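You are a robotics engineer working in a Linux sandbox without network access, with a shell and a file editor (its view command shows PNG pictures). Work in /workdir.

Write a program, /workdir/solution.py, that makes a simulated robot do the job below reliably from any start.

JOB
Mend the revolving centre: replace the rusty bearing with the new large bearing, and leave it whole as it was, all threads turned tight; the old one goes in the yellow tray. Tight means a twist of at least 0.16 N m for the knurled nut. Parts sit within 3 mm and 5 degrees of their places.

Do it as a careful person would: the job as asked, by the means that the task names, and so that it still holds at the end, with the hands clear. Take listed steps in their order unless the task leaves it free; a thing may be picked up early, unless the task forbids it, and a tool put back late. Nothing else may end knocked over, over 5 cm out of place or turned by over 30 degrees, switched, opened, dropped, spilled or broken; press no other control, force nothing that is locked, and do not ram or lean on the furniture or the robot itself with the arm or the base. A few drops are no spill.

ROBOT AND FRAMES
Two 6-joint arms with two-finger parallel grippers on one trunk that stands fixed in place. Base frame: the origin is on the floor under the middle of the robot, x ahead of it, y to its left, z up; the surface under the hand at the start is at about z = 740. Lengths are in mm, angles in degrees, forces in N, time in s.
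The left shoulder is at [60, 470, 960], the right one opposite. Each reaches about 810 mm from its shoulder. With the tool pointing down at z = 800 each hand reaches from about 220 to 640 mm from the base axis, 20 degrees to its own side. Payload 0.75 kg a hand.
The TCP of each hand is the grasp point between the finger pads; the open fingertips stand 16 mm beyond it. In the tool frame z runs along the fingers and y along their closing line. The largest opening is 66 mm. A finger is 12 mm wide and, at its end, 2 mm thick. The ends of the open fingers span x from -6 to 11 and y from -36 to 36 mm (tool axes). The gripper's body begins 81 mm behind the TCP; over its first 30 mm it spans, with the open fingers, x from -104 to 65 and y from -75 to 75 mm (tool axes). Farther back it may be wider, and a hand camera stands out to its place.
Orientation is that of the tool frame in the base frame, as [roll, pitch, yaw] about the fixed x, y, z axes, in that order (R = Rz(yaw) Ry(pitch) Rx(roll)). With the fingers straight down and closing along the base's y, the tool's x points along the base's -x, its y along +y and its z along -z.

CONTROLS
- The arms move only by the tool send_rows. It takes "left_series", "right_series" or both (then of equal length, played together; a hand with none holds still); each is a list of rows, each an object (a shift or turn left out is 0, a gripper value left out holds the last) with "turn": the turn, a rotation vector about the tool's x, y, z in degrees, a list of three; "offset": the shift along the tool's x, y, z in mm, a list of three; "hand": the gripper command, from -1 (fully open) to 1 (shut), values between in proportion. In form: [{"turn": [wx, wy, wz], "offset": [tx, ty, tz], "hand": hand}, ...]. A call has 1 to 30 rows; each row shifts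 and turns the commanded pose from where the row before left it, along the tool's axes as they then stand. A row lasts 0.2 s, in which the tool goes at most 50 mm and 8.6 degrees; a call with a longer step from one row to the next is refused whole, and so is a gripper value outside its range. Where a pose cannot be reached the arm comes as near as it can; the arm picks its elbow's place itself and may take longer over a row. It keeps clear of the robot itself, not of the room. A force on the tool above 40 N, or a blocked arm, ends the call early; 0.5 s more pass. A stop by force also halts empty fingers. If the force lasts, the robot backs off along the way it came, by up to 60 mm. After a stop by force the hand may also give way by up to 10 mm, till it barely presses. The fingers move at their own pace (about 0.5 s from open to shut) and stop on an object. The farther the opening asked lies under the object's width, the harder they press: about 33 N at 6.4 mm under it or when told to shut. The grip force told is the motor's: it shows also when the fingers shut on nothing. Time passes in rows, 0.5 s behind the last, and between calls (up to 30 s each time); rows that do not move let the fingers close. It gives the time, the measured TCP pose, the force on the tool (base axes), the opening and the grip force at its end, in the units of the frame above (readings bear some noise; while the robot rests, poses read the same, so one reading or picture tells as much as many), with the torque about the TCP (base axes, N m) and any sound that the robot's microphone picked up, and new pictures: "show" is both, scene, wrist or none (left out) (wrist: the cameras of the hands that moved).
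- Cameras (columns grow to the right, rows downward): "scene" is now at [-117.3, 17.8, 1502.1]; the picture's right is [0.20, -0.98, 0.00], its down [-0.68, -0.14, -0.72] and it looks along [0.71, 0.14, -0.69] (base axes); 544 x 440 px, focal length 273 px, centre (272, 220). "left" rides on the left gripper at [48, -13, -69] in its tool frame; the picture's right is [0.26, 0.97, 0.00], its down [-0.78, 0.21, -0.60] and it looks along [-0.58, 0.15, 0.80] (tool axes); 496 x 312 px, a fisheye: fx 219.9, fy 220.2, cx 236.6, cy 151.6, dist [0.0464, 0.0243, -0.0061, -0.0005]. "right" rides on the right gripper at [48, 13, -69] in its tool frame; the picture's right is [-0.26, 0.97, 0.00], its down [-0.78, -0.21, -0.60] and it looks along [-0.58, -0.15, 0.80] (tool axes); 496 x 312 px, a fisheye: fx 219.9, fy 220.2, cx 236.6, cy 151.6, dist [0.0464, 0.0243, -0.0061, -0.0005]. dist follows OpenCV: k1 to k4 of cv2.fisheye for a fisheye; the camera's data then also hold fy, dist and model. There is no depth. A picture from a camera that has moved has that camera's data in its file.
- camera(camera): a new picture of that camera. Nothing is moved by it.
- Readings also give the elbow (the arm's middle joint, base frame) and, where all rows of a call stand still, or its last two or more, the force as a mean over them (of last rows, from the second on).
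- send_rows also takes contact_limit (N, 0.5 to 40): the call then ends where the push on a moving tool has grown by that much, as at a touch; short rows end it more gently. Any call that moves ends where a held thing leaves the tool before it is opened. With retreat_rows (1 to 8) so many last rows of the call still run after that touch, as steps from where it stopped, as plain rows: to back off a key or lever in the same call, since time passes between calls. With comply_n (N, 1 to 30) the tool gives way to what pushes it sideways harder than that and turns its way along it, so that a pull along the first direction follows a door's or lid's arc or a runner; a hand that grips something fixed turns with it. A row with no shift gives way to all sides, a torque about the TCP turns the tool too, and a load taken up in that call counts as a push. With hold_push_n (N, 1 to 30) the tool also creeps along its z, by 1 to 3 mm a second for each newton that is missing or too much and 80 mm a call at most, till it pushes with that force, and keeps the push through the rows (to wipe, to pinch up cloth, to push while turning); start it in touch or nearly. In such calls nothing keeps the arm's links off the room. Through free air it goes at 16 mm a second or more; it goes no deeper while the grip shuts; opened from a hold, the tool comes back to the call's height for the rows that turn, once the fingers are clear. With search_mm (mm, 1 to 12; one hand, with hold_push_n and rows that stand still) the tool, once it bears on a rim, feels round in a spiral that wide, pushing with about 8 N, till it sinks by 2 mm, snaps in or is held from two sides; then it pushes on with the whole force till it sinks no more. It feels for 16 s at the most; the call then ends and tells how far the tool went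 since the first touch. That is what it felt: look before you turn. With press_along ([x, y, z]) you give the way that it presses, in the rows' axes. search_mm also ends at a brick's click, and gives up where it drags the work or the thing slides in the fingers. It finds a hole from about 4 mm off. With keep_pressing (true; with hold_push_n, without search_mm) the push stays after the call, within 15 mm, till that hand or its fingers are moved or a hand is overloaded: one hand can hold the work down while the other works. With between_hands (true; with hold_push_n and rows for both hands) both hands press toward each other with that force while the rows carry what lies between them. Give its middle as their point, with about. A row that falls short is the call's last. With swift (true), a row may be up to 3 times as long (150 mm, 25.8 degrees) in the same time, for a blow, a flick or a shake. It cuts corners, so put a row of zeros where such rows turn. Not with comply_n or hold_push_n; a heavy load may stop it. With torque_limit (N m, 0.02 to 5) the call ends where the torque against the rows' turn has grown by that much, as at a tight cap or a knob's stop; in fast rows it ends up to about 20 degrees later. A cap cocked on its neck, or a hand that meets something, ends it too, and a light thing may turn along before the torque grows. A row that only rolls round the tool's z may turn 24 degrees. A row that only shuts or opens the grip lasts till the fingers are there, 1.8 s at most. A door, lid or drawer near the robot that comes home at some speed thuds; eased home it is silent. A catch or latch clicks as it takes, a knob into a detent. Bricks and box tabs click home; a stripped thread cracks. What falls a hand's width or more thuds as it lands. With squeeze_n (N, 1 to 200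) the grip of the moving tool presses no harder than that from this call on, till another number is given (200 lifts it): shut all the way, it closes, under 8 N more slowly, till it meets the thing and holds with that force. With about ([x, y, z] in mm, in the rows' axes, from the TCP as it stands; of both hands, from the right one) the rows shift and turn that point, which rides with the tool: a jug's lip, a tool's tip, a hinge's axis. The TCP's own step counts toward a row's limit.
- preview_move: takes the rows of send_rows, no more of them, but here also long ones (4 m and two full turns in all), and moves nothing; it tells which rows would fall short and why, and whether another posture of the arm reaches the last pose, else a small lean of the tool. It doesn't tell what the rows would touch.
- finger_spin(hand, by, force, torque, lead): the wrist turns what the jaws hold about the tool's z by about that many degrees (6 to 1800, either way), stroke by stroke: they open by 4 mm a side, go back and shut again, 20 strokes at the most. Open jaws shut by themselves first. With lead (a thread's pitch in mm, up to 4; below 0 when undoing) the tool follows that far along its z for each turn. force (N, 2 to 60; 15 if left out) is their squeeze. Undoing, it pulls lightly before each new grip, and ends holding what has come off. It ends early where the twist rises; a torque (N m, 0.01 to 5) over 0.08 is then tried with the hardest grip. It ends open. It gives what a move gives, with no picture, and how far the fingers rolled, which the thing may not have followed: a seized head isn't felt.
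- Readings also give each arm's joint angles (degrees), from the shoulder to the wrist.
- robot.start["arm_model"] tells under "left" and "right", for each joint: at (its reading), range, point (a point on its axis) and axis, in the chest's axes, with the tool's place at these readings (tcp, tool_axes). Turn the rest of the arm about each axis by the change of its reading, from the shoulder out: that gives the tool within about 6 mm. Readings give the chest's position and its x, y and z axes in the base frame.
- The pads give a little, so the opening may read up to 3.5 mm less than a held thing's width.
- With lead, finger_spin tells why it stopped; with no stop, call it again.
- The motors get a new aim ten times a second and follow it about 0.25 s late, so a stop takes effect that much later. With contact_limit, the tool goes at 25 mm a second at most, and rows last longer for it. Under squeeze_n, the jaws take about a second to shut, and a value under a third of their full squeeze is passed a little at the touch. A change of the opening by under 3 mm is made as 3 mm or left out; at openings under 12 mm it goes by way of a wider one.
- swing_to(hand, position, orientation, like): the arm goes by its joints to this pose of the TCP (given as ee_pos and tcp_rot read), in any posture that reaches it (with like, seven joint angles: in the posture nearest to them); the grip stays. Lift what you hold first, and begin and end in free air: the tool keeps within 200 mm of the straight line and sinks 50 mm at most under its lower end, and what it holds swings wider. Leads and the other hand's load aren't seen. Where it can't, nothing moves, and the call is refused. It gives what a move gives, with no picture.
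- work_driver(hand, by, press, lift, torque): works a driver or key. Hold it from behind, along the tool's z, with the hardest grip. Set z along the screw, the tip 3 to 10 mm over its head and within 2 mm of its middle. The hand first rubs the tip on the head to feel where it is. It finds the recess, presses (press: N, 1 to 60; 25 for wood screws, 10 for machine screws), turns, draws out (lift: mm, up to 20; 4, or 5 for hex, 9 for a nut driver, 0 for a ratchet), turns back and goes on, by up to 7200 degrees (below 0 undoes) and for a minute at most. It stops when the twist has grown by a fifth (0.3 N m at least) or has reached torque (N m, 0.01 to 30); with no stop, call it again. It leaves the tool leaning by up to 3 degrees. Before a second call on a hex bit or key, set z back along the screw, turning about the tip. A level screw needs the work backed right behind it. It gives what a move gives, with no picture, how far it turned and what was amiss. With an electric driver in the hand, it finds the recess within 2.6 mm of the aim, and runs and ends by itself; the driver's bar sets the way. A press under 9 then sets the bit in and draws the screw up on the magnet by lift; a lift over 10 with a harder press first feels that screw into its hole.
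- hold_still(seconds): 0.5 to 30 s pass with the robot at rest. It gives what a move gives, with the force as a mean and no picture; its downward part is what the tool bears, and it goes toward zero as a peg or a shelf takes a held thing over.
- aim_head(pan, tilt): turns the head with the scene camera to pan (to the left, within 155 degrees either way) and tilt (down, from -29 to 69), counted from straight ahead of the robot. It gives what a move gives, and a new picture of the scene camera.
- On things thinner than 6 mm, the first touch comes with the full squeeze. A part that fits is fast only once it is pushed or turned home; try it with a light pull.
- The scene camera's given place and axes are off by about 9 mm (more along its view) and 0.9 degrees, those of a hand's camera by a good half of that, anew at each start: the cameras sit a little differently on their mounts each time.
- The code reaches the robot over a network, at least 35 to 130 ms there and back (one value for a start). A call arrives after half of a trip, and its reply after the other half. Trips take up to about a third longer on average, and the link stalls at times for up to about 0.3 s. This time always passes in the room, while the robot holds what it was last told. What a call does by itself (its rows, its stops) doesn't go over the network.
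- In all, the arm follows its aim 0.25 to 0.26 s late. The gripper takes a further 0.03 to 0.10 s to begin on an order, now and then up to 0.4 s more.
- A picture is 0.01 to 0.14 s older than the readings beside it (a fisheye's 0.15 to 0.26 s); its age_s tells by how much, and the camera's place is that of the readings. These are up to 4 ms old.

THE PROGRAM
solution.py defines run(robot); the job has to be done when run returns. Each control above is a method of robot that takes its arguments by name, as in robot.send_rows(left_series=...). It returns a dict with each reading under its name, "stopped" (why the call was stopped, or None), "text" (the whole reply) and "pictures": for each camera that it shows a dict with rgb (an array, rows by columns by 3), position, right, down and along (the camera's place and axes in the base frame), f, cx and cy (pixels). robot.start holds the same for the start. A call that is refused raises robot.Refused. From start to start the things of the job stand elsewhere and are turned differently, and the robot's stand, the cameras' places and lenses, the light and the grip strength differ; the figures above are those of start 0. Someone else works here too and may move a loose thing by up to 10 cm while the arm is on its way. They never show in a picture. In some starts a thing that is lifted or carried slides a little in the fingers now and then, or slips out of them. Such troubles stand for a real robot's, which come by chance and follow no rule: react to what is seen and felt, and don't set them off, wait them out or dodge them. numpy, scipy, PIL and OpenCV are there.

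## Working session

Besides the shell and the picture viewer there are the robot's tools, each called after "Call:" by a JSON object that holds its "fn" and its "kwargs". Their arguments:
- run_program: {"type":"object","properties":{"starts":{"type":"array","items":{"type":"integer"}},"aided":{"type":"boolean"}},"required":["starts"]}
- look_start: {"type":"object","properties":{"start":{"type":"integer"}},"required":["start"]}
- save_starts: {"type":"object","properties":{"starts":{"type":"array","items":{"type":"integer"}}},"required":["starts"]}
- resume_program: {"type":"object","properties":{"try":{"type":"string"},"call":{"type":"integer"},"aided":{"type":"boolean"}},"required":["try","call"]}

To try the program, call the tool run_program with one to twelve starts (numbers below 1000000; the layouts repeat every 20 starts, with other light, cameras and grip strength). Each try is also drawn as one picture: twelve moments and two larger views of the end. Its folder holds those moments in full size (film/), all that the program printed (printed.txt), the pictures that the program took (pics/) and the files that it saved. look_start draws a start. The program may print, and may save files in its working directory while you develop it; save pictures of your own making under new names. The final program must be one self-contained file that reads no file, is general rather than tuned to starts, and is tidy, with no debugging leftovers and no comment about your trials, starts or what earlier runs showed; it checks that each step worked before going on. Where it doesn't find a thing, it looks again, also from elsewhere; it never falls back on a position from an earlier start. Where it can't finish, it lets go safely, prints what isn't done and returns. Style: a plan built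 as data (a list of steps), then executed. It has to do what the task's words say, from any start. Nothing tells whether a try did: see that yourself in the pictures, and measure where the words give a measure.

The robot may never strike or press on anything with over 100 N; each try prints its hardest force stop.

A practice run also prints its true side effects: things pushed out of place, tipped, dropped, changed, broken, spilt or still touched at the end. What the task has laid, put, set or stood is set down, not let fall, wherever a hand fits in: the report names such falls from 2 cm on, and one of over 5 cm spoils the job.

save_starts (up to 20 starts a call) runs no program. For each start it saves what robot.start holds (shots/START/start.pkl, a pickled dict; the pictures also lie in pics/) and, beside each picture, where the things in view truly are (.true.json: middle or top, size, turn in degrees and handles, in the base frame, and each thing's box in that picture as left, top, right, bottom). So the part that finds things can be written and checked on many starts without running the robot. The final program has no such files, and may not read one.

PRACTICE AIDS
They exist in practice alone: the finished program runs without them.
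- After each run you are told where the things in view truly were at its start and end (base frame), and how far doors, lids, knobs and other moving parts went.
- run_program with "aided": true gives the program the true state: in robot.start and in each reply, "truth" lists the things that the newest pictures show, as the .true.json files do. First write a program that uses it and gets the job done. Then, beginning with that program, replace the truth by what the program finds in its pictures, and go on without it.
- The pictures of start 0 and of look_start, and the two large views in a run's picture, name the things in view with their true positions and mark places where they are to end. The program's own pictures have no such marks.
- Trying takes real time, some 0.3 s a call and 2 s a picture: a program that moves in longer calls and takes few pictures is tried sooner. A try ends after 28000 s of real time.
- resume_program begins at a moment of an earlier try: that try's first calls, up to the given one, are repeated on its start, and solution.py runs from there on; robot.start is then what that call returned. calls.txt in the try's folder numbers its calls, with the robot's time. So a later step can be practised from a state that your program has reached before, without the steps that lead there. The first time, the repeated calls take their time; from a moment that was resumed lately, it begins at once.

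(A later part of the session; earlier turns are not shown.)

```bash
cd /workdir && sed -n 348,448p dev/core.py
```

```text
                change = np.linalg.solve(information + stiffness,
                                         jacobian.T @ (trust * error) + stiffness @ step)
                step, error = step - change, error - jacobian @ change
        close = np.exp(-0.5 * (error / 0.8) ** 2)
        return step, information, float((close * weight).sum()), float((close * np.sqrt(weight)).mean())

    def solve(self, prior, spread, tries=0):
        """Best fit from the prior and from further guesses scattered over its spread."""
        edges = self.visible(prior)
        if len(edges) < 12:
            return Found(prior, np.zeros(6), np.zeros((6, 6)), 0.0, 0.0)
        guesses = [np.zeros(6)]
        if tries:
            guesses += self.scatter(prior, spread, edges, tries)
        results = [self.refine(prior, spread, guess, (6, 4, 3)) for guess in guesses]
        stiffness = np.linalg.inv(spread)
        step = max(results, key=lambda r: r[2] - 0.5 * r[0] @ stiffness @ r[0])[0]
        return Found(prior, *self.refine(prior, spread, step, (2.5, 2)))

    def scatter(self, prior, spread, edges, keep):
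        """The steps out of many random ones whose edges lie best on the blurred picture's."""
        edges = edges[::len(edges) // 150 + 1]
        spots, along = self.pixels(prior, edges)
        across = along[:, ::-1] * [-1, 1]
        _, jacobian = slope(lambda x: self.picture.project(apply(prior @ nudge(x), edges[:, :3])).ravel(),
                            np.zeros(6))
        random = np.random.default_rng(0)
        root = np.linalg.cholesky(spread)
        steps = random.normal(size=(4000, 6)) @ root.T * 1.2
        for blur, shrink in ((2.5, 0.25), (1.5, 0.08), (1.0, 0)):
            image = cv2.GaussianBlur(self.picture.smooth, (0, 0), blur)
            moved = spots + (steps @ jacobian.T).reshape(len(steps), -1, 2)
            change = (self.picture.sample(moved + blur * across, image)
                      - self.picture.sample(moved - blur * across, image))
            strength = np.select([edges[:, 6] == BLUE, edges[:, 6] == DARK],
                                 [change[..., 0] - change[..., 2], change.mean(2)],
                                 0.4 * np.linalg.norm(change, axis=2))
            order = np.argsort(-np.clip(strength, -25, 25).mean(1))
            if shrink:
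                steps = np.repeat(steps[order[:40]], 50, 0)
                steps += random.normal(size=steps.shape) @ root.T * shrink
        chosen = []
        for index in order:
            if all(np.abs(jacobian @ (steps[index] - other)).max() > 3 for other in chosen):
                chosen.append(steps[index])
            if len(chosen) == keep:
                break
        return chosen


class Found:
    def __init__(self, prior, step, information, weight, share):
        self.frame = prior @ nudge(step)
        self.step, self.information, self.weight, self.share = step, information, weight, share


def spread_of(*sigmas):
    return np.diag(np.square(np.array(sigmas, float)))


# ---------------------------------------------------------------- one arm

JOINTS = [0, 1, 3, 4, 5, 6]
STAND, ZERO, MOUNT, LOCAL = slice(0, 6), slice(6, 12), slice(12, 18), slice(18, 24)
STIFFNESS = np.array([7.0, 5.6, 3.7, 3.0, 3.0, 1.0])
BAND = np.array([0.35, 0.75, 0.55, 0.15, 0.25, 0.4])
SHAKE = np.array([0.35, 0.75, 0.6, 0.25, -0.45, 0.0])
RUN_UP = np.array([1.2, -2.8])
PLAY = np.array([[5, 5], [1.5, 1.5], [19, 5], [100, 100], [32, 12], [8, 8]])
LOCAL_SPREAD = spread_of(0.4, 0.4, 0.6, 0.12, 0.12, 0.15)


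class Arm:
    """Moves one arm to true poses in the stand's frame.

    A Kalman filter learns from pictures where the stand is, the joints' zero errors, the camera's
    mount and a small local rest. The joints' sag and friction are learnt from the readings.
    """

    def __init__(self, robot, side, stand):
        self.robot, self.side = robot, side
        start = robot.start
        model = start["arm_model"][side]
        chest = np.array(start["chest position"])
        self.home = np.array(model["at"])[JOINTS]
        self.limits = np.array(model["range"])[JOINTS]
        self.limits[4, 0] = 0  # the wrist never passes through its straight posture
        self.points = np.array(model["point"])[JOINTS] + chest
        self.axes = np.array(model["axis"])[JOINTS]
        self.axes /= np.linalg.norm(self.axes, axis=1)[:, None]
        self.tool = pose(model["tcp"] + chest, Rotation.from_matrix(np.array(model["tool_axes"]).T).as_matrix())
        self.read(start)
        self.mount = inverse(self.nominal(self.joints)) @ Picture(start["pictures"][side]).frame
        self.expect(stand)
        self.sag = np.array([0.0, -1.1, -0.6, 0.0, 0.0, 0.0])
        self.held, self.hold, self.lean, self.span = None, None, 0, 66.0
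        self.aim_known = False
        self.aim = self.joints.copy()
        self.command = self.nominal(self.aim)
        self.seen_from = self.joints.copy()
        self.roll_sign = np.sign(self.axes[5] @ self.tool[:3, 2])
```

```bash
cd /workdir && cat dev/bench.py
```

```text
# ---------------------------------------------------------------- colours seen from above

# Colours relative to the table's: log of red over blue, of green over both, and of brightness.
TABLE = (0.0, 0.0, 0.0)
STEEL = (-0.27, -0.05, 0.12)
SHINE = (-0.12, -0.09, 0.18)
BRASS = (0.75, 0.23, 0.03)
BLACK = (-0.26, -0.06, -0.8)
RUST = (0.39, -0.07, -0.52)
DARK_SEAL = (-0.05, -0.07, -0.78)
RED_SEAL = (0.43, -0.31, -0.13)
BLUE_SEAL = (-1.0, -0.09, -0.18)
BLUE_PAINT = (-0.74, -0.02, -0.55)
HOLE = (-0.08, 0.0, -1.12)
WIDE_BRASS_HOLE = (0.45, 0.08, -1.15)
NARROW_BRASS_HOLE = (0.97, 0.25, -1.15)


class PlanView:
    """A square of a level plane as a picture shows it, in colours relative to the table's."""

    def __init__(self, picture, camera, middle, half, level, cell, screens=()):
        self.cell = cell
        self.grid = np.asarray(middle[:2]) + self.offsets(half)
        points = apply(inverse(camera), np.dstack([self.grid, np.full(self.grid.shape[:2], level)]))
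        pixels = picture.project(points)
        self.seen = picture.inside(pixels) & (points[..., 2] > 0)
        for shape, place in screens:
            back = inverse(place)
            hidden = shape.hides(apply(back, points[::3, ::3].reshape(-1, 3)), back[:3, 3], 2.0)
            hidden = hidden.reshape(points[::3, ::3].shape[:2]).astype(np.uint8)
            self.seen &= cv2.resize(hidden, self.seen.shape, interpolation=cv2.INTER_NEAREST) == 0
        red, green, blue = np.log(np.moveaxis(picture.sample(pixels), -1, 0) + 8)
        self.tone = np.dstack([red - blue, green - (red + blue) / 2, (red + green + blue) / 3])
        wooden = self.seen & (np.abs(self.tone - [0.3, 0.055, 4.5]) < [0.3, 0.05, 0.7]).all(-1)
        if wooden.any():
            self.tone -= np.median(self.tone[wooden], 0)
        self.tone[..., 2] = np.maximum(self.tone[..., 2], -1.2)

    def offsets(self, half):
        steps = self.cell * np.arange(-int(half / self.cell), int(half / self.cell) + 1)
        return np.dstack(np.meshgrid(steps, steps, indexing="ij"))

    def unlike(self, colour):
        off = (((self.tone - colour) / [0.33, 0.17, 0.55]) ** 2).sum(-1)
        return np.where(self.seen, off / (1 + off), 0.6).astype(np.float32)

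    def misfit(self, patches):
        """For each cell, how badly a pattern of (mask, colour) patches fits there, from 0 to 1."""
        return sum(cv2.filter2D(self.unlike(colour), -1, mask / mask.sum(), borderType=cv2.BORDER_REPLICATE)
                   for mask, colour in patches) / len(patches)

    def best(self, misfit):
        index = np.unravel_index(misfit.argmin(), misfit.shape)
        return float(misfit[index]), self.grid[index]

    def rings(self, paint):
        """Misfit of concentric (from, to, colour) rings."""
        off = np.linalg.norm(self.offsets(paint[-1][1]), axis=-1)
        return self.misfit([((off >= low) & (off <= high), colour) for low, high, colour in paint])

    def middle_misfit(self, paint):
        """Misfit of what shows of concentric rings round the middle."""
        off = np.linalg.norm(self.grid - self.grid.mean((0, 1)), axis=-1)
        cells = [self.unlike(colour)[self.seen & (off >= low) & (off <= high)] for low, high, colour in paint]
        return np.r_[0.6, np.concatenate(cells)].mean()

    def plate(self, angles):
        """Misfit and frame of the blue plate with bare table round it, turned by one of the angles."""
        results = []
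        for angle in angles:
            x, y = np.moveaxis(self.offsets(100) @ turn([0, 0, angle])[:2, :2], -1, 0)
            out = np.maximum(np.abs(x) - Plate.HALF[0], np.abs(y) - Plate.HALF[1])
            patches = [(out < 0, BLUE_PAINT), ((out > 0) & (out < 14), TABLE)]
            results.append((*self.best(self.misfit(patches)), angle))
        misfit, place, angle = min(results, key=lambda result: result[0])
        return misfit, level_frame(place, 0, angle)

    def blob(self, mask):
        """The places of the largest connected piece of a mask."""
        count, labels = cv2.connectedComponents((mask & self.seen).astype(np.uint8))
        if count < 2:
            return np.zeros((0, 2))
        return self.grid[labels == 1 + np.bincount(labels.ravel())[1:].argmax()]

    def tray(self):
        """Frame of the yellow tray if all of it shows, else None."""
        places = self.blob((self.tone[..., 0] > 0.35) & (self.tone[..., 1] > 0.12))
        if len(places) * self.cell ** 2 < 7000:
            return None
        middle, size, angle = cv2.minAreaRect(places.astype(np.float32))
        if np.abs(np.sort(size) - np.sort(2 * TRAY_HALF)).max() > 22:
            return None
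        return level_frame(middle, 0, angle + 90 * (size[1] > size[0]))

    def leaflet(self):
        """Frame at the middle of the leaflet's foot with x pointing behind it, or None."""
        places = self.blob((self.tone[..., 0] < -0.06) & (self.tone[..., 2] > 0.1))
        if len(places) * self.cell ** 2 < 10000:
            return None
        feet = []
        for angle in range(-44, 45, 2):
            local = places @ turn([0, 0, angle])[:2, :2]
            front = np.sort(local[:, 0])[10]
            along = local[local[:, 0] < front + 16, 1]
            feet.append((len(along), angle, [front, (along.min() + along.max()) / 2, 0]))
        _, angle, foot = max(feet)
        return level_frame(turn([0, 0, angle]) @ foot, 0, angle)


def level_frame(place, height, heading=0.0):
    return pose([place[0], place[1], height], turn([0, 0, heading]))


# ---------------------------------------------------------------- the things of the job

class Part:
    """A ring of the centre.

    seat is the height of its foot on the spindle, entry a height just over its first close fit,
    tips the height of the fingertips over its foot, paint the colours of its top,
    and crisp the least share of its edges that shows in a picture.
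    """

    def __init__(self, name, profile, bore, rings, seat, entry, tips, paint, weight=0.0, crisp=0.45):
        self.name, self.seat, self.entry, self.tips = name, seat, entry, tips
        self.weight, self.crisp = weight, crisp
        self.shape = Turned(profile, bore, rings)
        self.outline = Turned(profile, outlined=False)
        self.radius, self.height = self.shape.radius, self.shape.height
        self.paint = paint + [(self.radius + 3, self.radius + 9, TABLE)]
        self.top = [ring for ring in paint if bore < ring[0] < profile[-1][0]]
        self.patch = [(0, 7, self.top[0][2])]
        self.waist = np.mean([height for radius, height in profile if radius == self.radius])
        self.reversible = profile[0][0] == profile[-1][0]

    def resting(self, tilt):
        """Its frame when it rests over the origin, its axis tilted towards x."""
        axes = turn([0, tilt, 0])
        centre = np.abs(axes[2]) @ [self.radius, 0, self.height / 2]
        return pose(centre * UP, axes) @ pose(-self.height / 2 * UP)


def bearing(name, radius, height, bore, seal, seat, colours):
    radii = (bore, *seal, radius)
    rings = [(r, height) for r in radii] + [(bore, 0.3), (radius, 0.3)]
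    paint = [(0, bore - 1.5, HOLE)] + [(a + 0.4, b - 0.4, c) for a, b, c in zip(radii, radii[1:], colours)]
    return Part(name, [(radius, 0), (radius, height)], bore, rings, seat, 125, 1, paint)


RUSTY = bearing("rusty bearing", 17.5, 10, 8.6, (11.4, 15.1), 68, (RUST, DARK_SEAL, RUST))
LARGE = bearing("large bearing", 17.5, 10, 8.6, (11.4, 15.1), 68, (SHINE, RED_SEAL, SHINE))
SMALL = bearing("small bearing", 16, 9, 7.6, (10.1, 13.9), 92.6, (STEEL, BLUE_SEAL, STEEL))
SPACER = Part("brass spacer", [(11.5, 0), (11.5, 15)], 7.6, [(11.5, 0.3), (11.5, 15), (7.6, 15), (7.6, 0.3)],
              seat=77.8, entry=125, tips=3.5, paint=[(0, 6.5, WIDE_BRASS_HOLE), (8.2, 11, BRASS), (12.5, 14, TABLE)])
CONE = Part("cone head", [(27.1, 0), (27.1, 25.8), (14.3, 48)], 10.5,
            [(27.1, 0), (27.1, 25.8), (14.3, 48), (10.5, 48)], seat=65, entry=107, tips=10,
            paint=[(0, 6, HOLE), (6, 9.5, HOLE), (11, 14, STEEL), (16, 22, TABLE)], weight=4.3, crisp=0.3)
COLLAR = Part("flanged collar", [(10, 0), (10, 12), (13.5, 12), (13.5, 22)], 7.6,
              [(7.6, 0), (10, 0.3), (13.5, 12), (13.5, 22), (7.6, 22)],
              seat=101.5, entry=125, tips=14, paint=[(0, 6.5, HOLE), (8.2, 10.5, BLACK), (10.5, 13, BLACK)])
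NUT = Part("knurled nut", [(13.85, 0), (13.85, 14)], 5.2, [(13.85, 0.5), (13.85, 14), (5.2, 14)],
           seat=123.5, entry=141, tips=2, paint=[(0, 4.2, NARROW_BRASS_HOLE), (5.8, 8, BRASS), (11, 13.2, BRASS)])

BEARINGS = (RUSTY, LARGE, SMALL)

SPINDLE_TOP, THREAD_START = 138.0, 133.0
SPINDLE = Turned([(20, 11), (20, 46), (12, 46), (12, 68), (8.5, 68), (8.5, 92), (7.5, 93), (7.5, 119),
                  (5, 121), (5, SPINDLE_TOP)], outlined=False)
TRAY_HALF, TRAY_FLOOR, TRAY_RIM = np.array([65.0, 50.0]), 4.0, 25.0
TABLE_HEIGHT = 740.0


class Bench:
    """What stands where, in a frame with the base's axes on the table under the spindle.

    stack holds the heights of the parts on the spindle, places the spots of those on the table.
    """

    def __init__(self, picture):
        camera = shifted(picture.frame, -TABLE_HEIGHT * UP)
        misfit, plate = PlanView(picture, camera, (480, 0), 420, 9, 4).plate(range(-90, 90, 10))
        if misfit > 0.4:
            raise Trouble("the stand is not in sight")
        self.scores = [misfit]  #D
        angles = turn_of(plate[:3, :3])[2] + np.arange(-8, 9, 2)
        plate = PlanView(picture, camera, plate[:2, 3], 120, 9, 2).plate(angles)[1]
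        self.frame = pose(plate[:3, 3] + TABLE_HEIGHT * UP)
        self.plate = pose(axes=plate[:3, :3])
        camera, middle = inverse(self.frame) @ picture.frame, np.array([420, 0]) - plate[:2, 3]
        self.tray = PlanView(picture, camera, middle, 480, 18, 3).tray()
        if self.tray is None:
            raise Trouble("the tray is not in sight")
        view = PlanView(picture, camera, middle, 480, 0, 4)
        self.leaflet = view.leaflet()
        bare = cv2.medianBlur((view.unlike(TABLE) < 0.5).astype(np.uint8), 3)
        self.grid = view.grid
        self.room = view.cell * cv2.distanceTransform(np.pad(bare, 1), cv2.DIST_L2, 5)[1:-1, 1:-1]
        self.stack = {part: part.seat for part in (RUSTY, SPACER, SMALL, CONE, COLLAR, NUT)}
        self.places = {}
        redness = cv2.GaussianBlur(view.tone[..., 1], (0, 0), 1.5)
        aside = (cv2.dilate(self.room, np.ones((25, 25))) < 20) | (self.heights(self.grid, 5) > 0)
        self.places[LARGE] = view.best(redness + aside)[1]
        self.scores += [view.best(redness + aside)[0], view.best(redness + aside + (np.linalg.norm(self.grid - self.places[LARGE], axis=-1) < 40))[0]]  #D

    def heights(self, places, margin, skip=()):
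        """Height of what stands within margin of each of the places."""
        def local(frame):
            return np.moveaxis((places - frame[:2, 3]) @ frame[:2, :2], -1, 0)

        def box(frame, half):
            x, y = np.abs(local(frame))
            return (x < half[0] + margin) & (y < half[1] + margin)

        off = np.linalg.norm(places, axis=-1) - margin
        bolts = np.linalg.norm(np.moveaxis(np.abs(local(self.plate)), 0, -1) - Plate.BOLT, axis=-1) - margin
        found = [Plate.TOP * box(self.plate, Plate.HALF), 15.0 * (bolts < 7), 68.0 * (off < 20), SPINDLE_TOP * (off < 8)]
        found += [(foot + part.height) * (off < part.radius) for part, foot in self.stack.items()]
        found += [part.height * (np.linalg.norm(places - place, axis=-1) < part.radius + margin)
                  for part, place in self.places.items() if part not in skip]
        if "tray" not in skip:
            inside = box(self.tray, TRAY_HALF - 6 - 2 * margin)
            found.append(np.where(inside, TRAY_FLOOR, TRAY_RIM) * box(self.tray, TRAY_HALF))
        if self.leaflet is not None:
            behind, along = local(self.leaflet)
            found.append(np.clip(1.8 * (behind + margin + 8), 0, 270) * (np.abs(along) < 225 + margin))
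        return np.max(found, 0)

    def clears(self, points, margin, skip=()):
        heights = self.heights(points[..., :2], margin, skip)
        return bool(np.all((heights == 0) | (points[..., 2] > heights + margin / 2)))

    def room_near(self, place):
        return self.room[np.linalg.norm(self.grid - place, axis=-1) < 60].max(initial=0)

    def free_places(self, part, shoulder):
        """Bare spots with room for the part and the fingers, first those between stand and shoulder."""
        places = self.grid[::4, ::4][self.room[::4, ::4] > part.radius + 30]
        places = places[self.heights(places, part.radius + 38, [part]) == 0]
        places = places[np.linalg.norm(places, axis=1) > 125]
        return places[np.argsort(np.linalg.norm(places - 0.2 * shoulder[:2], axis=1))]
```

```bash
cd /workdir && sed -n 1,430p dev/job.py
```

```text
# ---------------------------------------------------------------- the job

AXIS = np.zeros(2)
OVER_SPINDLE = 178.0
HELD_SPREAD = spread_of(1.5, 0.4, 2.0, 0.7, 5.0, 0.01)
MOST_LEAN = 50
SWERVES = np.array(sorted(range(-150, 151, 5), key=abs))
STROKE = 240
TIGHT = 0.33
ATTEMPTS = 4

# Ways in which a fallen part may rest: its tilt, the headings to try, and how loosely these hold.
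STANDING = [(0, [0], spread_of(3, 3, 0.5, 0.5, 0.5, 0.01))]
UPTURNED = [(180, [0], spread_of(3, 3, 0.5, 0.5, 0.5, 0.01))]
LYING = [(90, range(0, 360, 30), spread_of(0.6, 3, 3, 9, 6, 0.01))]
PROPPED = [(tilt, range(0, 360, 60), spread_of(3, 3, 3, 9, 9, 0.01)) for tilt in (20, 45)]


@functools.lru_cache
def hand_points(arm, opening):
    """Points on the underside of the fingers, their rail, both cameras and the wrist."""
    fingers = [(x, side * (opening / 2 + y), z) for side in (1, -1)
               for z, xs, ys in ((16, (-5, 10), (0, 3)), (0, (-8, 12), (0, 10)), (-20, (-15, 0, 16), (3, 18)),
                                 (-45, (-22, 3, 28), (5, 17, 28))) for x in xs for y in ys]
    rail = [(x, y, z) for x, z in ((-20, -81), (0, -81), (20, -81), (20, -105)) for y in np.linspace(-76, 76, 12)]
    camera = [(x, arm.mount[1, 3] + y, z) for y in (-12, 0, 12)
              for x, z in ((35, -95), (46, -78), (64, -80), (62, -100))]
    wrist = [(x, y, z) for y in (-21, -7, 7, 21) for x, z in
             ((26, -145), (26, -170), (26, -195), (-44, -95), (-66, -114), (-90, -106), (-112, -100), (-120, -122))]
    return np.array(fingers + rail + camera + wrist)


def grip_on(part, lean=0.0):
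    """The part's frame in the tool's when it is well held."""
    rise = np.sin(np.radians(lean))
    if lean < MOST_LEAN:
        height, pad = max(part.tips + 4, 5 + 7 * rise), [(1.2 if part is NUT else 1.8) + 4 * rise, 0, 12]
    else:
        height, pad = part.waist + 7.5 * np.cos(np.radians(lean)), [3.5, 0, 11]
    return pose(pad) @ inverse(pose(height * UP, hand_axes(0, lean)))


def laid(part, lean):
    """How a hand with that lean sets the part down: standing if it can, else on its side."""
    return part.resting(0 if lean <= MOST_LEAN else 90)


def span_for(part):
    return min(66.0, 2 * part.radius + 14)


def round_about(count):
    """A small shift off the axis, another one each time."""
    return turn([0, 0, 137 * count])[:2, 0] * (0.9 + 0.2 * count)


class Job:
    def __init__(self, robot):
        self.robot = robot
        self.arms = [Arm(robot, side, pose(TABLE_HEIGHT * UP)) for side in ("left", "right")]
        self.glances = itertools.cycle([(0, 50), (14, 46), (-14, 54), (0, 40)])
        self.swerves = itertools.cycle([0, 20, -20])
        self.worker = self.busy = self.bench = self.lost = None

    # seeing

    def view(self, arm, target, distance, swerve=0.0, ahead=15.0):
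        """A free pose from which the hand's camera sees a point from about that far, clear of the fingers."""
        way = np.array([-np.sin(np.radians(ahead)), 0, np.cos(np.radians(ahead))])
        for farther in range(0, 200, 15):
            for lean, aside in itertools.product((0, 18, -18), (0, 30, -30)):
                axes = hand_axes(arm.outward(target) + swerve + aside, lean)
                sight = arm.mount[:3, 3] * [1, 0, 1] + (distance + farther) * way
                goal = arm.lean_in(pose(target - axes @ sight, axes), target)
                if self.bench.clears(apply(goal, self.points(arm)), 18) and arm.at_ease(goal):
                    return goal
        raise Trouble("there is no room for a look")

    def points(self, arm):
        points = hand_points(arm, arm.opening)
        if arm.held:
            rims = np.vstack([circle(radius, height, 8) for radius, height in arm.held.shape.profile])
            return np.vstack([points, apply(arm.hold, rims[:, :3])])
        return points

    def screens(self, arm):
        screens = [arm.finger_screen()]
        if arm.held:
            screens.append((arm.held.outline, inverse(arm.camera_in_tool()) @ arm.hold))
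        return screens

    def column(self, arm, but=None):
        """The spindle and the parts on it, as screens."""
        camera = inverse(arm.camera())
        return [(SPINDLE, camera)] + [(part.outline, camera @ pose(foot * UP))
                                      for part, foot in self.bench.stack.items() if part is not but]

    def look(self, arm):
        picture = arm.picture()
        arm.drift()
        shot(arm, picture)  #D
        return picture

    def see_stand(self, arm, picture):
        bodies = [(Plate(), self.bench.plate), (SPINDLE, pose())]
        whole = NUT in self.bench.stack and not arm.calibrated
        bodies += [(part.shape if whole and part in (CONE, NUT) else part.outline, pose(foot * UP))
                   for part, foot in self.bench.stack.items()]
        return arm.learn(lambda state: inverse(arm.camera(state)), picture, bodies, self.screens(arm), 0.45).good

    def see_held(self, arm, picture):
        """Measures how the part sits in the fingers, and returns whether it is still held well."""
        part, camera = arm.held, inverse(arm.camera_in_tool())
        fit = Fit(picture, [(part.shape, pose())], [arm.finger_screen()] + self.column(arm))
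        found = fit.solve(camera @ arm.hold, HELD_SPREAD, 4)
        if found.share < 0.55:
            found = max(found, fit.solve(camera @ arm.hold, 9 * HELD_SPREAD, 8), key=lambda other: other.share)
        FITS.append((fit, found))  #D
        say('    held %.2f' % found.share, found.step, 'truth', truth(arm.held, self.bench), 'est', (arm.camera() @ found.frame)[:3, 3], 'hold', (inverse(camera) @ found.frame)[:3, 3] - grip_on(part, arm.lean)[:3, 3])  #D
        if found.share < 0.38:
            return False
        arm.hold[:3, 3] = (inverse(camera) @ found.frame)[:3, 3]
        aside, _, out = arm.hold[:3, 3] - grip_on(part, arm.lean)[:3, 3]
        return np.hypot(*found.step[3:5]) < 6 and -4 < aside < 4.5 and -5 < out < 4

    def see_on_spindle(self, arm, picture, part):
        """The height at which the part sits on the spindle, or None if it is not seen there."""
        camera, screens = inverse(arm.camera()), self.screens(arm) + self.column(arm, part)
        fit = Fit(picture, [(part.shape, pose())], screens)
        found = max((fit.solve(camera @ pose(height * UP), spread_of(0.7, 0.7, 2, 1, 1, 0.01))
                     for height in np.arange(part.seat, SPINDLE_TOP + 2, 4)),
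                    key=lambda found: found.share * (found.weight > 15))
        foot = (arm.camera() @ found.frame)[:3, 3]
        view = PlanView(picture, arm.camera(), foot, 90, foot[2] + part.height, 1.0, screens[:2])
        FITS.append((fit, found))  #D
        say('    on spindle', part.name, '%.2f %.2f' % (found.share, view.middle_misfit(part.top)), foot, truth(part, self.bench))  #D
        return foot[2] if found.share > 0.45 and view.middle_misfit(part.top) < 0.55 else None

    def calibrate(self, arm):
        """Learns the arm's errors from views of the stand and of its own fingers."""
        seen = 0
        for swerve, distance, opening in ((0, 290, 66), (45, 225, 45), (-30, 225, 56), (20, 330, 66), (-50, 260, 45)):
            arm.open_to(opening)
            self.travel(arm, self.view(arm, 50 * UP, distance, swerve, 22))
            picture = self.look(arm)
            arm.learn(lambda state: inverse(arm.camera_in_tool(state)), picture,
                      [(Fingers(arm.opening), pose())], (), 0.5)
            seen += self.see_stand(arm, picture)
            if seen == 3:
                break
        else:
            raise Trouble("the stand could not be measured")
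        say('  calibrated', arm.side, arm.state)  #D
        arm.calibrated = True
        if arm is self.worker:
            self.bench.plate = level_frame(AXIS, 0, arm.unturn_stand()) @ self.bench.plate

    def misfits(self, arm, picture, part, middle, half):
        """A plan view round a place, and how unlike the part standing on the table each of its cells is."""
        view = PlanView(picture, arm.camera(), middle, half, part.height, 1.0, self.screens(arm))
        return view, view.rings(part.paint) + (self.bench.heights(view.grid, 0, self.bench.places) > 0)

    def doubt(self, arm, picture, part, misfit, place):
        """How doubtful it is that the part stands at about that place, and its foot there."""
        if misfit > 0.45:
            return 1.0, None
        fit = Fit(picture, [(part.shape, pose())], self.screens(arm))
        rise = 0.4 if arm is self.worker else 2.5
        found = fit.solve(inverse(arm.camera()) @ level_frame(place, 0), spread_of(2, 2, rise, 0.4, 0.4, 0.01), 3)
        FITS.append((fit, found))  #D
        say('    scan', part.name, '%.2f %.2f' % (misfit, found.share), (arm.camera() @ found.frame)[:3, 3], truth(part, self.bench))  #D
        return misfit - 0.3 * found.share if found.share > part.crisp else 1.0, (arm.camera() @ found.frame)[:3, 3]

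    def scan(self, arm, picture):
        """Notes where the loose parts in a picture stand now, and returns their feet."""
        sightings, seen = [], {}
        for part, last in self.bench.places.items():
            view, misfit = self.misfits(arm, picture, part, last, 135)
            far = np.linalg.norm(view.grid - last, axis=-1) > 25
            for cells, most in ((misfit + far, 0.2), (misfit + ~far, 0.1)):
                doubt, foot = self.doubt(arm, picture, part, *view.best(cells))
                if doubt < most:
                    sightings.append((doubt, part, foot))
        eye = arm.camera()[:3, 3]
        for _, part, foot in sorted(sightings, key=lambda sighting: sighting[0]):
            top = foot + part.height * UP
            if part not in seen and not any(other.outline.hides(np.array([top - spot]), eye - spot, 2)[0]
                                            for other, spot in seen.items()):
                seen[part] = foot
        self.bench.places.update({part: foot[:2] for part, foot in seen.items()})
        return seen

    def blobs(self, arm, picture, part, middle, half):
        """A plan view round a place, and how unlike the part lying anyhow each of its cells is."""
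        view = PlanView(picture, arm.camera(), middle, half, 0.8 * part.height, 1.0, self.screens(arm))
        misfit = np.minimum(view.rings(part.paint), view.rings(part.patch) + 0.1)
        return view, misfit + (self.bench.heights(view.grid, 0, [part]) > 15)

    def see_anyhow(self, arm, picture, part, place, foot):
        """The frame of a part that may have fallen anyhow near a place, or None.

        foot is where the part seems to stand on the table, if it does.
        """
        camera, centre = inverse(arm.camera()), pose(part.height / 2 * UP)
        fit = Fit(picture, [(part.shape, inverse(centre))], self.screens(arm) + self.column(arm))
        standing, least = None, 0.55
        if foot is not None:
            standing, place = pose(foot), foot[:2]
            least = max(least, fit.refine(camera @ standing @ centre, 0.01 * np.eye(6), np.zeros(6), [2])[3] + 0.1)
        view, misfit = self.blobs(arm, picture, part, place, 80)
        misfit, place = view.best(misfit + (np.linalg.norm(view.grid - place, axis=-1) > 30))
        if least > 0.8 or misfit > 0.5:
            return standing
        ground = self.bench.heights(place, 0, [part])
        crowded = self.bench.heights(place, part.radius + 4, [part]) > 0
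        rests = STANDING + LYING + UPTURNED * (not part.reversible) + PROPPED * int(crowded)
        found = max((fit.solve(camera @ level_frame(place, ground, heading) @ part.resting(tilt) @ centre, spread, 2)
                     for tilt, headings, spread in rests for heading in headings),
                    key=lambda found: found.share * (found.weight > 20))
        frame = arm.camera() @ found.frame @ inverse(centre)
        FITS.append((fit, found))  #D
        say('    anyhow', part.name, '%.2f %.2f least %.2f' % (misfit, found.share, least), (frame @ centre)[:3, 3] - centre[:3, 3], 't%.0f' % tilt_of(frame), truth(part, self.bench))  #D
        if found.share < least or (foot is not None and tilt_of(frame) < 10 and frame[2, 3] < 6):
            return standing
        return frame

    def see_again(self, arm, part, frame):
        """The part's frame as it is measured from just over it."""
        picture, camera = self.look(arm), inverse(arm.camera())
        fit = Fit(picture, [(part.shape, pose())], self.screens(arm) + self.column(arm))
        spread = spread_of(2, 2, 0.4 + tilt_of(frame) / 5 + (180 - tilt_of(arm.where)) / 20, 1, 1, 0.01)
        found = fit.solve(camera @ frame, np.minimum(spread, 9), 3)
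        FITS.append((fit, found))  #D
        say('    again', part.name, '%.2f' % found.share, found.step, (arm.camera() @ found.frame @ pose(part.height / 2 * UP))[:3, 3] - part.height / 2 * UP, truth(part, self.bench))  #D
        if found.share < part.crisp - 0.05:
            raise Trouble(f"the {part.name} is no longer where it was")
        return pose((arm.camera() @ found.frame)[:3, 3], frame[:3, :3])

    def inspect(self, arm, part, place):
        """Looks at a place from close by, and returns the part's frame if it is there."""
        for _ in range(3):
            self.travel(arm, self.view(arm, np.r_[place, part.height], 140, next(self.swerves)))
            picture = self.look(arm)
            foot = self.scan(arm, picture).get(part)
            if foot is None or np.linalg.norm(foot[:2] - place) < 25:
                return self.see_anyhow(arm, picture, part, place, foot)
            place = foot[:2]
        return None

    def search(self, arm, part):
        """The part's frame: looks where it was last seen, then farther and farther round."""
        last = self.bench.places[part]
        frame, ruled_out = self.inspect(arm, part, last), []
        for off, angle in [(0, 0)] + [(off, angle) for off in (130, 260) for angle in range(0, 360, 60)]:
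            middle = last + turn([0, 0, angle])[:2, 0] * off
            if frame is None and self.bench.room_near(middle) > 20:
                self.travel(arm, self.view(arm, np.r_[middle, 0], 320))
                view, misfit = self.blobs(arm, self.look(arm), part, middle, 170)
                misfit, place = view.best(misfit + sum(np.linalg.norm(view.grid - spot, axis=-1) < 20
                                                       for spot in ruled_out))
                say('    search', part.name, middle, '%.2f' % misfit, place, truth(part, self.bench))  #D
                if misfit < 0.5:
                    self.bench.places[part] = place
                    frame = self.inspect(arm, part, place)
                    ruled_out.append(place)
        if frame is None:
            self.bench.places[part] = last
            raise Trouble(f"the {part.name} is not to be found")
        self.bench.places[part] = apply(frame, part.height / 2 * UP)[:2]
        return frame

    def find(self, arm, part):
        """The foot of a part on the table, which is stood up there first if it has fallen awkwardly."""
        for _ in range(5):
            frame = self.search(self.use(arm), part)
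            if tilt_of(frame) < 6 and frame[2, 3] < 5:
                return frame[:3, 3]
            self.pick_up_fallen(part, frame)
            self.park()
        raise Trouble(f"the {part.name} does not stand up")

    def find_tray(self, arm):
        """Notes where the tray is now, and returns the picture that shows it."""
        for swerve, distance in ((0, 330), (40, 400), (-40, 400)):
            self.travel(arm, self.view(arm, self.bench.tray[:3, 3], distance, swerve, 10))
            picture = self.look(arm)
            tray = PlanView(picture, arm.camera(), self.bench.tray[:2, 3], 200, 20, 2, self.screens(arm)).tray()
            say('  tray', None if tray is None else tray[:2, 3], self.bench.tray[:2, 3])  #D
            if tray is not None:
                self.bench.tray = tray
                return picture
        raise Trouble("the tray is not to be found")

    # moving about

    def rest(self, arm):
        side = 1 if arm.side == "left" else -1
        goal = inverse(arm.stand) @ pose([310, 430 * side, 1040], hand_axes(0))
        if arm is self.busy:
            self.travel(arm, goal)
        else:
            arm.swing(goal)

    def use(self, arm):
        """Lets the other arm withdraw, and makes this one ready."""
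        if self.busy not in (None, arm):
            self.rest(self.busy)
        self.busy = arm
        if not arm.calibrated:
            self.calibrate(arm)
        return arm

    def travel(self, arm, goal):
        """Up, across over whatever stands between, and down to the goal."""
        points, start = self.points(arm), arm.where
        far = np.linalg.norm(goal[:2, 3] - start[:2, 3]) > 40
        for level in range(55 if far else 0, 300, 6):
            first, last = (arm.lean_in(shifted(end, max(0, level - apply(end, points)[:, 2].min()) * UP))
                           for end in (start, goal))
            if self.bench.clears(np.array([apply(frame, points) for frame in arm.arc(first, last, 12)]), 12):
                break
        else:
            raise Trouble("there is no clear way")
        if not arm.aim_known:
            self.go(arm, arm.line(start, first, 10))
            arm.swing(first)
            start = first
        up, down = (arm.line(a, b, pace) if np.linalg.norm(gap(a, b)[:3]) > 2 else []
                    for a, b, pace in ((start, first, 10), (last, goal, 15)))
        self.go(arm, up + arm.arc(first, last, 25) + down)

    def go(self, arm, poses, **options):
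        stopped = not arm.follow(poses, **options)
        self.check_grip(arm)
        if stopped:
            raise Trouble(f"the arm was stopped: {arm.reply['stopped']}")

    def go_to(self, arm, goal, pace, **options):
        self.go(arm, arm.line(arm.where, goal, pace), **options)

    # holding

    def grips(self, arm, part):
        return -5 < arm.opening - 2 * part.radius < 2.5

    def check_grip(self, arm):
        part = arm.held
        if part and not self.grips(arm, part):
            say('    GRIP', part.name, arm.opening, self.foot(arm))  #D
            self.bench.places[part] = self.foot(arm)[:2]
            self.lost, arm.held = part, None
            raise Trouble(f"the {part.name} has left the fingers")

    def grasp(self, arm, part, frame, lean=0):
        arm.shut()
        if not self.grips(arm, part):
            say('    MISS', part.name, arm.opening, truth(part, self.bench))  #D
            raise Trouble(f"the fingers missed the {part.name}")
        arm.held, arm.hold, arm.lean = part, inverse(arm.where) @ frame, lean
        arm.hold[1, 3] = 0.0
        self.bench.places.pop(part, None)
        self.bench.stack.pop(part, None)

    def release(self, arm):
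        part, foot = arm.held, self.foot(arm)
        if self.on_spindle(arm):
            self.bench.stack[part] = max(foot[2], part.seat)
        else:
            self.bench.places[part] = apply(arm.where @ arm.hold, part.height / 2 * UP)[:2]
        arm.held = None
        arm.ease()
        arm.open_to(span_for(part))

    def foot(self, arm):
        return apply(arm.where, arm.hold[:3, 3])

    def on_spindle(self, arm):
        foot = self.foot(arm)
        return np.linalg.norm(foot[:2]) < 15 and foot[2] < SPINDLE_TOP + 3

    def holding(self, arm, place, height, heading):
        """The tool's pose that puts the held part's foot there."""
        return level_frame(place, height, heading) @ laid(arm.held, arm.lean) @ inverse(arm.hold)

    # choosing arms and spots; a carrier is an arm with the lean of its hand

    @property
    def upright(self):
        return self.worker, 0

    def fits(self, arm, part, goal, margin, skip=()):
        """Whether the hand, open round the part, clears the table and all else at a pose that is easy to reach."""
        hand = hand_points(arm, span_for(part))
        points = apply(goal, hand)
        return (np.all(points[:, 2] > np.where(hand[:, 2] < -30, 14, -1))
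                and self.bench.clears(points, margin, (part, *skip)) and arm.at_ease(goal))

    def heading_for(self, carrier, part, place, skip=(), least=6):
        """A heading with which the carrier takes or leaves the part at that place, or None.

        A part that is left on its side has to lie so that it can be stood up from there.
        """
        arm, lean = carrier
        hands = [laid(part, lean) @ inverse(grip_on(part, each)) for each in {lean, min(lean, MOST_LEAN)}]
        goals = {heading: [level_frame(place, 0, heading) @ hand for hand in hands]
                 for heading in arm.outward(place) + SWERVES}
        headings = [heading for heading in goals if all(arm.reaches(goal, least / 3) for goal in goals[heading])]
        for margin, heading in itertools.product(range(15, least - 1, -3), headings):
            if all(self.fits(arm, part, goal, margin, skip) for goal in goals[heading]):
                return heading
        return None

    def carriers(self, part, place, skip=()):
        """The carriers that serve for the part at that place, the handiest first."""
        ways = [(self.upright, 6)] + [((arm, lean), least) for least, most in ((12, 33), (6, 45))
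                                      for lean in range(0, most + 1, 3) for arm in self.arms]
        return (carrier for carrier, least in ways if self.heading_for(carrier, part, place, skip, least) is not None)

    def hinders(self, part, place):
        """Whether the part, standing there, would be in the way of taking up another."""
        places = self.bench.places
        others = {other: spot for other, spot in places.items() if other is not part}
        near = [other for other, spot in others.items() if np.linalg.norm(spot - place) < 190]
        handiest = []
        for self.bench.places in (others, {**others, part: place}):
            handiest.append([next(self.carriers(other, others[other]), None) for other in near])
        self.bench.places = places
        return handiest[0] != handiest[1]
```

```bash
cd /workdir && sed -n 431,850p dev/job.py
```

```text
    def spot_for(self, part, *carriers):
        """A free spot that suits the carriers as well as the upright working hand, or None."""
        shoulder = self.worker.shoulder
        for place in self.bench.free_places(part, shoulder):
            if (260 < np.linalg.norm(place - shoulder[:2]) < 565
                    and all(self.heading_for(carrier, part, place, (), 15) is not None
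                            for carrier in (*carriers, self.upright)) and not self.hinders(part, place)):
                return place
        return None

    # on the table

    def pick(self, carrier, part, frame):
        """Brings the open hand over the part, checks where it is, takes it and lifts it."""
        arm, lean = carrier
        hand = inverse(grip_on(part, lean))
        arm.open_to(span_for(part))
        self.travel(arm, shifted(frame @ hand, (part.height + 8) * UP))
        frame = self.see_again(arm, part, frame)
        self.go_to(arm, shifted(frame @ hand, 7 * UP), 6)
        arm.settle(frame @ hand, 1.0, 1.0)
        self.grasp(arm, part, frame, lean)
        say('  picked', part.name, arm.side, 'lean', lean, 'op', arm.opening, arm.hold[:3, 3])  #D
        self.go_to(arm, shifted(frame @ hand, 25 * UP), 6)

    def pick_up_fallen(self, part, frame):
        """Takes a part that rests anyhow, with the hand as nearly along its axis as there is room for."""
        frames = [frame] + [frame @ part.resting(180)] * part.reversible
        frames = [each @ level_frame(AXIS, 0, spin) for each in frames for spin in range(0, 360, 10)]
        frames.sort(key=lambda each: abs(each[2, 1]))
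        for margin, lean, arm in itertools.product((10, 5, 1.5), range(0, 150, 10), self.arms):
            hand = inverse(grip_on(part, lean))
            for each in frames:
                if (arm.reaches(each @ hand, 2) and self.fits(arm, part, each @ hand, margin)
                        and self.spot_for(part, (arm, lean)) is not None):
                    return self.pick((self.use(arm), lean), part, each)
        raise Trouble(f"no hand gets at the fallen {part.name}")

    def take(self, part, suits):
        """Picks the part up with the handiest carrier that suits, and returns that carrier, or None."""
        def suitable():
            return filter(suits, self.carriers(part, self.bench.places[part]))

        looked = []
        for _ in self.arms:
            arm = next((arm for arm, _ in suitable() if arm not in looked), None if looked else self.busy)
            if arm is None:
                break
            foot = self.find(arm, part)
            looked.append(arm)
            carrier = next((carrier for carrier in suitable() if carrier[0] is arm), None)
            if carrier:
                self.pick(carrier, part, level_frame(foot, foot[2], self.heading_for(carrier, part, foot[:2])))
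                return carrier
        return None

    def fetch(self, part):
        """Takes a part from the table, upright in the working hand, if need be by way of a better spot."""
        for _ in range(3):
            carrier = self.take(part, lambda way: way == self.upright or self.spot_for(part, way) is not None)
            if carrier == self.upright:
                return
            if carrier:
                self.park()
        raise Trouble(f"no hand gets at the {part.name}")

    def set_down(self, arm, place, level, heading):
        part = arm.held
        self.travel(arm, self.holding(arm, place, level + 20, heading))
        self.see_held(arm, self.look(arm))
        for depth in (4, 8):
            self.go_to(arm, self.holding(arm, place, level - depth, heading), 3)
            height = self.foot(arm)[2] - level - laid(part, arm.lean)[2, 3]
            if height > 3 - depth and not 2 < height < 6:
                break
        say('  down', part.name, self.foot(arm), level, depth, arm.force.round(0))  #D
        if height > 6:
            raise Trouble(f"something is in the way of the {part.name}")
        self.release(arm)
        self.go_to(arm, shifted(arm.where, (part.height + 10) * UP), 7)

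    def park(self, *onward):
        """Stands the held part on a free spot, from which the onward carriers can take it."""
        arm = self.busy
        part, carrier = arm.held, (arm, arm.lean)
        for _ in range(4):
            place = self.spot_for(part, carrier, *onward)
            if place is None:
                break
            self.travel(arm, self.view(arm, np.r_[place, 0], 200, ahead=6))
            self.scan(arm, self.look(arm))
            heading = self.heading_for(carrier, part, place)
            if heading is not None and self.bench.heights(place, part.radius + 25) == 0:
                return self.set_down(arm, place, 0, heading)
        raise Trouble(f"there is no free spot for the {part.name}")

    def tray_heading(self, carrier, part):
        return self.heading_for(carrier, part, self.bench.tray[:2, 3], ["tray"])

    def lay_in_tray(self, arm, heading):
        part = arm.held
        self.set_down(arm, self.bench.tray[:2, 3], TRAY_FLOOR, heading)
        place = self.bench.places[part]
        picture = self.find_tray(arm)
        view = PlanView(picture, arm.camera(), place, 200, TRAY_FLOOR + part.height, 1.0, self.screens(arm))
        inside = np.abs((view.grid - self.bench.tray[:2, 3]) @ self.bench.tray[:2, :2]) < TRAY_HALF - 15
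        misfit, _ = view.best(view.rings(part.top) + ~inside.all(-1))
        say('  in tray %.2f' % misfit, _, truth(part, self.bench))  #D
        if misfit > 0.55:
            raise Trouble(f"the {part.name} is not seen in the tray")
        del self.bench.places[part]

    # on the spindle

    def at_axis(self, height, swerve=0.0, place=AXIS):
        """The working hand's pose that puts the held part on the spindle's axis."""
        return self.holding(self.worker, place, height, self.worker.outward(AXIS) + swerve)

    def check_spindle(self, part, swerve=0.0):
        """Looks down the spindle, notes how high the part sits on it, and returns whether it is seen there."""
        arm = self.use(self.worker)
        self.travel(arm, pose(OVER_SPINDLE * UP, hand_axes(arm.outward(AXIS) + swerve)))
        picture = self.look(arm)
        if not self.see_stand(arm, picture):
            arm.calibrated = False
            raise Trouble("the stand is not where it was")
        height = self.see_on_spindle(arm, picture, part)
        if height is not None:
            self.bench.stack[part] = part.seat if height < part.seat + 2.5 else height
            self.bench.places.pop(part, None)
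        return height is not None

    def straddle(self, part, swerve=0.0):
        """Brings the open fingers round a part on the spindle, and returns the part's frame."""
        arm = self.use(self.worker)
        arm.open_to(span_for(part))
        self.check_spindle(part, swerve)
        frame = level_frame(AXIS, self.bench.stack[part], arm.outward(AXIS) + swerve)
        goal = frame @ inverse(grip_on(part))
        self.go_to(arm, shifted(goal, 6 * UP), 8)
        arm.settle(goal)
        return frame

    def twist(self, start, end, place=AXIS):
        """Slides the held part from one height to another while turning it to and fro."""
        arm = self.worker
        arm.follow([self.at_axis(start + (end - start) * row / 12, 20 * (abs((row - 3) % 12 - 6) - 3), place)
                    for row in range(1, 13)], swift=True)
        say('    twist %.1f->%.1f' % (start, end), np.round(place, 1), self.foot(arm), arm.force.round(0), arm.opening)  #D
        self.check_grip(arm)
        return self.foot(arm)[2]

    def work_up(self):
        """Twists the held part up and off the spindle."""
        arm = self.worker
        aim = height = self.foot(arm)[2]
        for _ in range(20):
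            if height > arm.held.entry - 1:
                return self.go_to(arm, self.at_axis(SPINDLE_TOP + 15), 4)
            start, aim = aim, height + 14
            height = self.twist(start, aim)
        raise Trouble(f"the {arm.held.name} is stuck on the spindle")

    def line_up(self):
        """Brings the held part onto the spindle's axis, just over its first close fit."""
        arm = self.worker
        part = arm.held
        self.travel(arm, self.at_axis(SPINDLE_TOP + 18))
        picture = self.look(arm)
        if not self.see_held(arm, picture):
            raise Trouble(f"the {part.name} has shifted in the fingers")
        self.see_stand(arm, picture)
        arm.settle(self.at_axis(SPINDLE_TOP + 4), 1.0, 3.0)
        if part.entry < SPINDLE_TOP:
            self.go_to(arm, self.at_axis(part.entry), 3, shake=1.0)
        arm.settle(self.at_axis(part.entry), 0.6, 2.0)

    def work_down(self, press):
        """Twists the held part down the spindle, feeling round where it meets a shoulder.

        With press it is twisted onto its seat, else it is only lowered the last bit.
        """
        arm = self.worker
        part = arm.held
        lowest = part.seat + (-9 if press else 7)
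        aim = height = self.foot(arm)[2]
        stalls = 0
        while height > part.seat + (14 if not press else 2 if stalls else -0.3):
            guided = height < part.entry - 9
            if stalls == (3 if guided and part not in BEARINGS else 9):
                raise Trouble(f"the {part.name} does not go down")
            start, aim = aim, max(height - (10 if guided else 6) - min(stalls, 3), lowest)
            before, height = height, self.twist(start, aim, AXIS if guided or stalls < 2 else round_about(stalls))
            stalls = stalls + 1 if before - height < 0.7 else 0
        if not press:
            self.go_to(arm, self.at_axis(part.seat + 2), 2)
            say('    sunk', self.foot(arm), arm.force.round(0), arm.opening)  #D

    # the nut

    def grip_nut(self, swerve):
        """Rolls the open hand to one side, takes the nut there, and returns the height of its foot."""
        arm = self.worker
        if arm.held:
            self.release(arm)
        frame = level_frame(AXIS, self.bench.stack[NUT], arm.outward(AXIS) + swerve)
        goal = frame @ inverse(grip_on(NUT))
        arm.roll((arm.posture(goal)[5] - arm.aim[5]) * arm.roll_sign)
        off = apply(goal, arm.pivot) - apply(arm.where, arm.pivot)
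        if np.hypot(*off[:2]) > 1.5 or abs(off[2]) > 1.8:
            arm.settle(goal)
        self.grasp(arm, NUT, frame)
        if not self.see_held(arm, self.look(arm)):
            raise Trouble("the nut sits badly in the fingers")
        return self.foot(arm)[2]

    def turn_nut(self, angle, pace=24.0, **options):
        """Turns the held nut clockwise, and returns whether the turn was stopped."""
        arm = self.worker
        stopped = arm.roll(angle, pace, **options)["stopped"]
        say('    turn %.0f' % angle, self.foot(arm), arm.opening, arm.force.round(0), 'M', arm.moment[2], 'j6 %.1f' % arm.joints[5], bool(stopped))  #D
        self.check_grip(arm)
        return bool(stopped)

    def nut_lifts(self):
        """Pulls a little harder each time, till the held nut follows or is felt to be fast."""
        arm = self.worker
        start = arm.where
        for rise in (4, 7, 10, 13):
            self.go_to(arm, shifted(start, rise * UP), 3)
            say('    pull', self.foot(arm), arm.force.round(0))  #D
            if self.foot(arm)[2] > THREAD_START + 2.5:
                return True
            if arm.force[2] < -7:
                break
        return False

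    def unscrew(self):
        arm = self.worker
        self.straddle(NUT, -STROKE / 2)
        for _ in range(18):
            height = self.grip_nut(-STROKE / 2)
            self.turn_nut(-STROKE)
            if height > THREAD_START - 2.5 and self.nut_lifts():
                return self.go_to(arm, shifted(arm.where, (SPINDLE_TOP + 15 - self.foot(arm)[2]) * UP), 4)
        raise Trouble("the nut does not come off")

    def start_nut(self):
        """Lowers the held nut over the spindle's end onto the start of the thread."""
        arm = self.worker
        for attempt in range(8):
            place = round_about(attempt) if attempt else AXIS
            if attempt:
                arm.settle(self.at_axis(NUT.entry, place=place), 0.6, 2.0)
            self.go_to(arm, self.at_axis(THREAD_START - 3, place=place), 1.2, shake=1.0)
            say('    start', self.foot(arm), arm.force.round(0), arm.opening)  #D
            if self.foot(arm)[2] < THREAD_START + 2.5:
                return
        raise Trouble("the nut does not go onto the spindle")

    def tighten(self):
        """Turns the nut on in small steps, and returns whether it has become tight within this stroke."""
        arm = self.worker
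        while arm.joints[5] * arm.roll_sign < STROKE / 2 + 30:
            self.turn_nut(5, 5)
            if abs(arm.moment[2]) > TIGHT:
                return True
        return False

    def screw_down(self):
        arm = self.worker
        for _ in range(18):
            height = self.grip_nut(STROKE / 2)
            self.go_to(arm, shifted(arm.where, -(4 if height > THREAD_START - 2 else 1) * UP), 2)
            if self.turn_nut(STROKE, 24 if height > NUT.seat + 2.5 else 8, torque_limit=0.15) and self.tighten():
                return
        raise Trouble("the nut does not get tight")

    # steps

    def survey(self):
        for arm in self.arms:
            self.rest(arm)
        pan, tilt = next(self.glances)
        self.robot.aim_head(pan=pan, tilt=tilt)
        self.bench = Bench(Picture(self.robot.camera(camera="scene")["pictures"]["scene"]))
        for arm in self.arms:
            arm.expect(self.bench.frame)
        self.arms.sort(key=lambda arm: np.linalg.norm(arm.shoulder))
        self.worker = self.arms[0]
        self.use(self.worker)

    def take_off(self, part):
        if part is NUT:
            return self.unscrew()
        self.grasp(self.worker, part, self.straddle(part))
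        say('  grasp', part.name, self.worker.opening, self.worker.hold[:3, 3])  #D
        self.work_up()

    def remove(self, part):
        if part in self.bench.stack:
            self.take_off(part)
            self.park()

    def discard(self, part):
        if part in self.bench.stack:
            self.take_off(part)
        for _ in range(4):
            if not self.busy.held and not self.take(part, lambda way: self.tray_heading(way, part) is not None):
                self.fetch(part)
            arm = self.busy
            carrier = arm, arm.lean
            if self.tray_heading(carrier, part) is not None:
                self.find_tray(arm)
            heading = self.tray_heading(carrier, part)
            if heading is not None:
                return self.lay_in_tray(arm, heading)
            onward = (way for way in self.carriers(part, self.bench.tray[:2, 3], ["tray"])
                      if self.spot_for(part, carrier, way) is not None)
            self.park(next(onward, carrier))
        raise Trouble("the tray is out of reach")

    def mount(self, part):
        arm, stack = self.worker, self.bench.stack
        if part not in stack:
            self.fetch(part)
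            self.line_up()
            self.work_down(press=part in BEARINGS)
            self.release(arm)
        if self.check_spindle(part) and stack[part] == part.seat:
            return
        self.grasp(arm, part, self.straddle(part))
        self.work_down(press=True)
        self.release(arm)
        self.check_spindle(part)
        if stack[part] > part.seat + 4:
            raise Trouble(f"the {part.name} is not home")

    def fasten(self):
        if NUT in self.bench.stack:
            self.straddle(NUT, STROKE / 2)
        else:
            self.fetch(NUT)
            self.line_up()
            self.start_nut()
        self.screw_down()
        self.release(self.worker)
        self.check_spindle(NUT)
        if self.bench.stack[NUT] > NUT.seat + 2.5:
            raise Trouble("the nut is not home")

    def withdraw(self):
        if self.busy:
            self.rest(self.busy)

    def recover(self):
        """Empties the hand safely, and finds out where a lost part has got to."""
        arm = self.busy
        if arm is None:
            return
        self.check_grip(arm)
        if arm.held and self.on_spindle(arm):
            if self.foot(arm)[2] < (THREAD_START + 2.5 if arm.held is NUT else arm.held.entry - 12):
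                self.release(arm)
            else:
                self.work_up()
        if arm.held:
            return self.park()
        arm.ease()
        arm.open_to(arm.span)
        part, self.lost = self.lost, None
        if part and not (np.linalg.norm(self.bench.places[part]) < 40 and self.check_spindle(part)):
            self.find(self.busy, part)


PLAN = [
    ("find the centre, the new bearing and the tray", Job.survey),
    ("unscrew the knurled nut", Job.remove, NUT),
    ("take off the flanged collar", Job.remove, COLLAR),
    ("take off the cone head", Job.remove, CONE),
    ("take off the small bearing", Job.remove, SMALL),
    ("take off the brass spacer", Job.remove, SPACER),
    ("put the rusty bearing in the tray", Job.discard, RUSTY),
    ("fit the new large bearing", Job.mount, LARGE),
    ("put back the brass spacer", Job.mount, SPACER),
    ("put back the small bearing", Job.mount, SMALL),
    ("put back the cone head", Job.mount, CONE),
    ("put back the flanged collar", Job.mount, COLLAR),
    ("screw the knurled nut tight", Job.fasten),
]


def worked(job, action, *things):
    try:
        action(job, *things)
        return True
    except (Trouble, job.robot.Refused) as trouble:
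        print(f"{action.__name__}: {trouble}")
        say('TROUBLE', action.__name__, trouble)  #D
        return False


def carry_out(job, action, *things):
    for _ in range(ATTEMPTS):
        if worked(job, action, *things):
            return True
        any(worked(job, Job.recover) for _ in range(3))
    return False


def run(robot):
    job = Job(robot)
    for number, (title, *step) in enumerate(PLAN):
        if checkpoint(job, number, title): continue  #D
        if not carry_out(job, *step):
            print("not done:", "; ".join(title for title, *_ in PLAN[number:]))
            break
    carry_out(job, Job.withdraw)
    say('END t%.0f' % robot.clock)  #D
```

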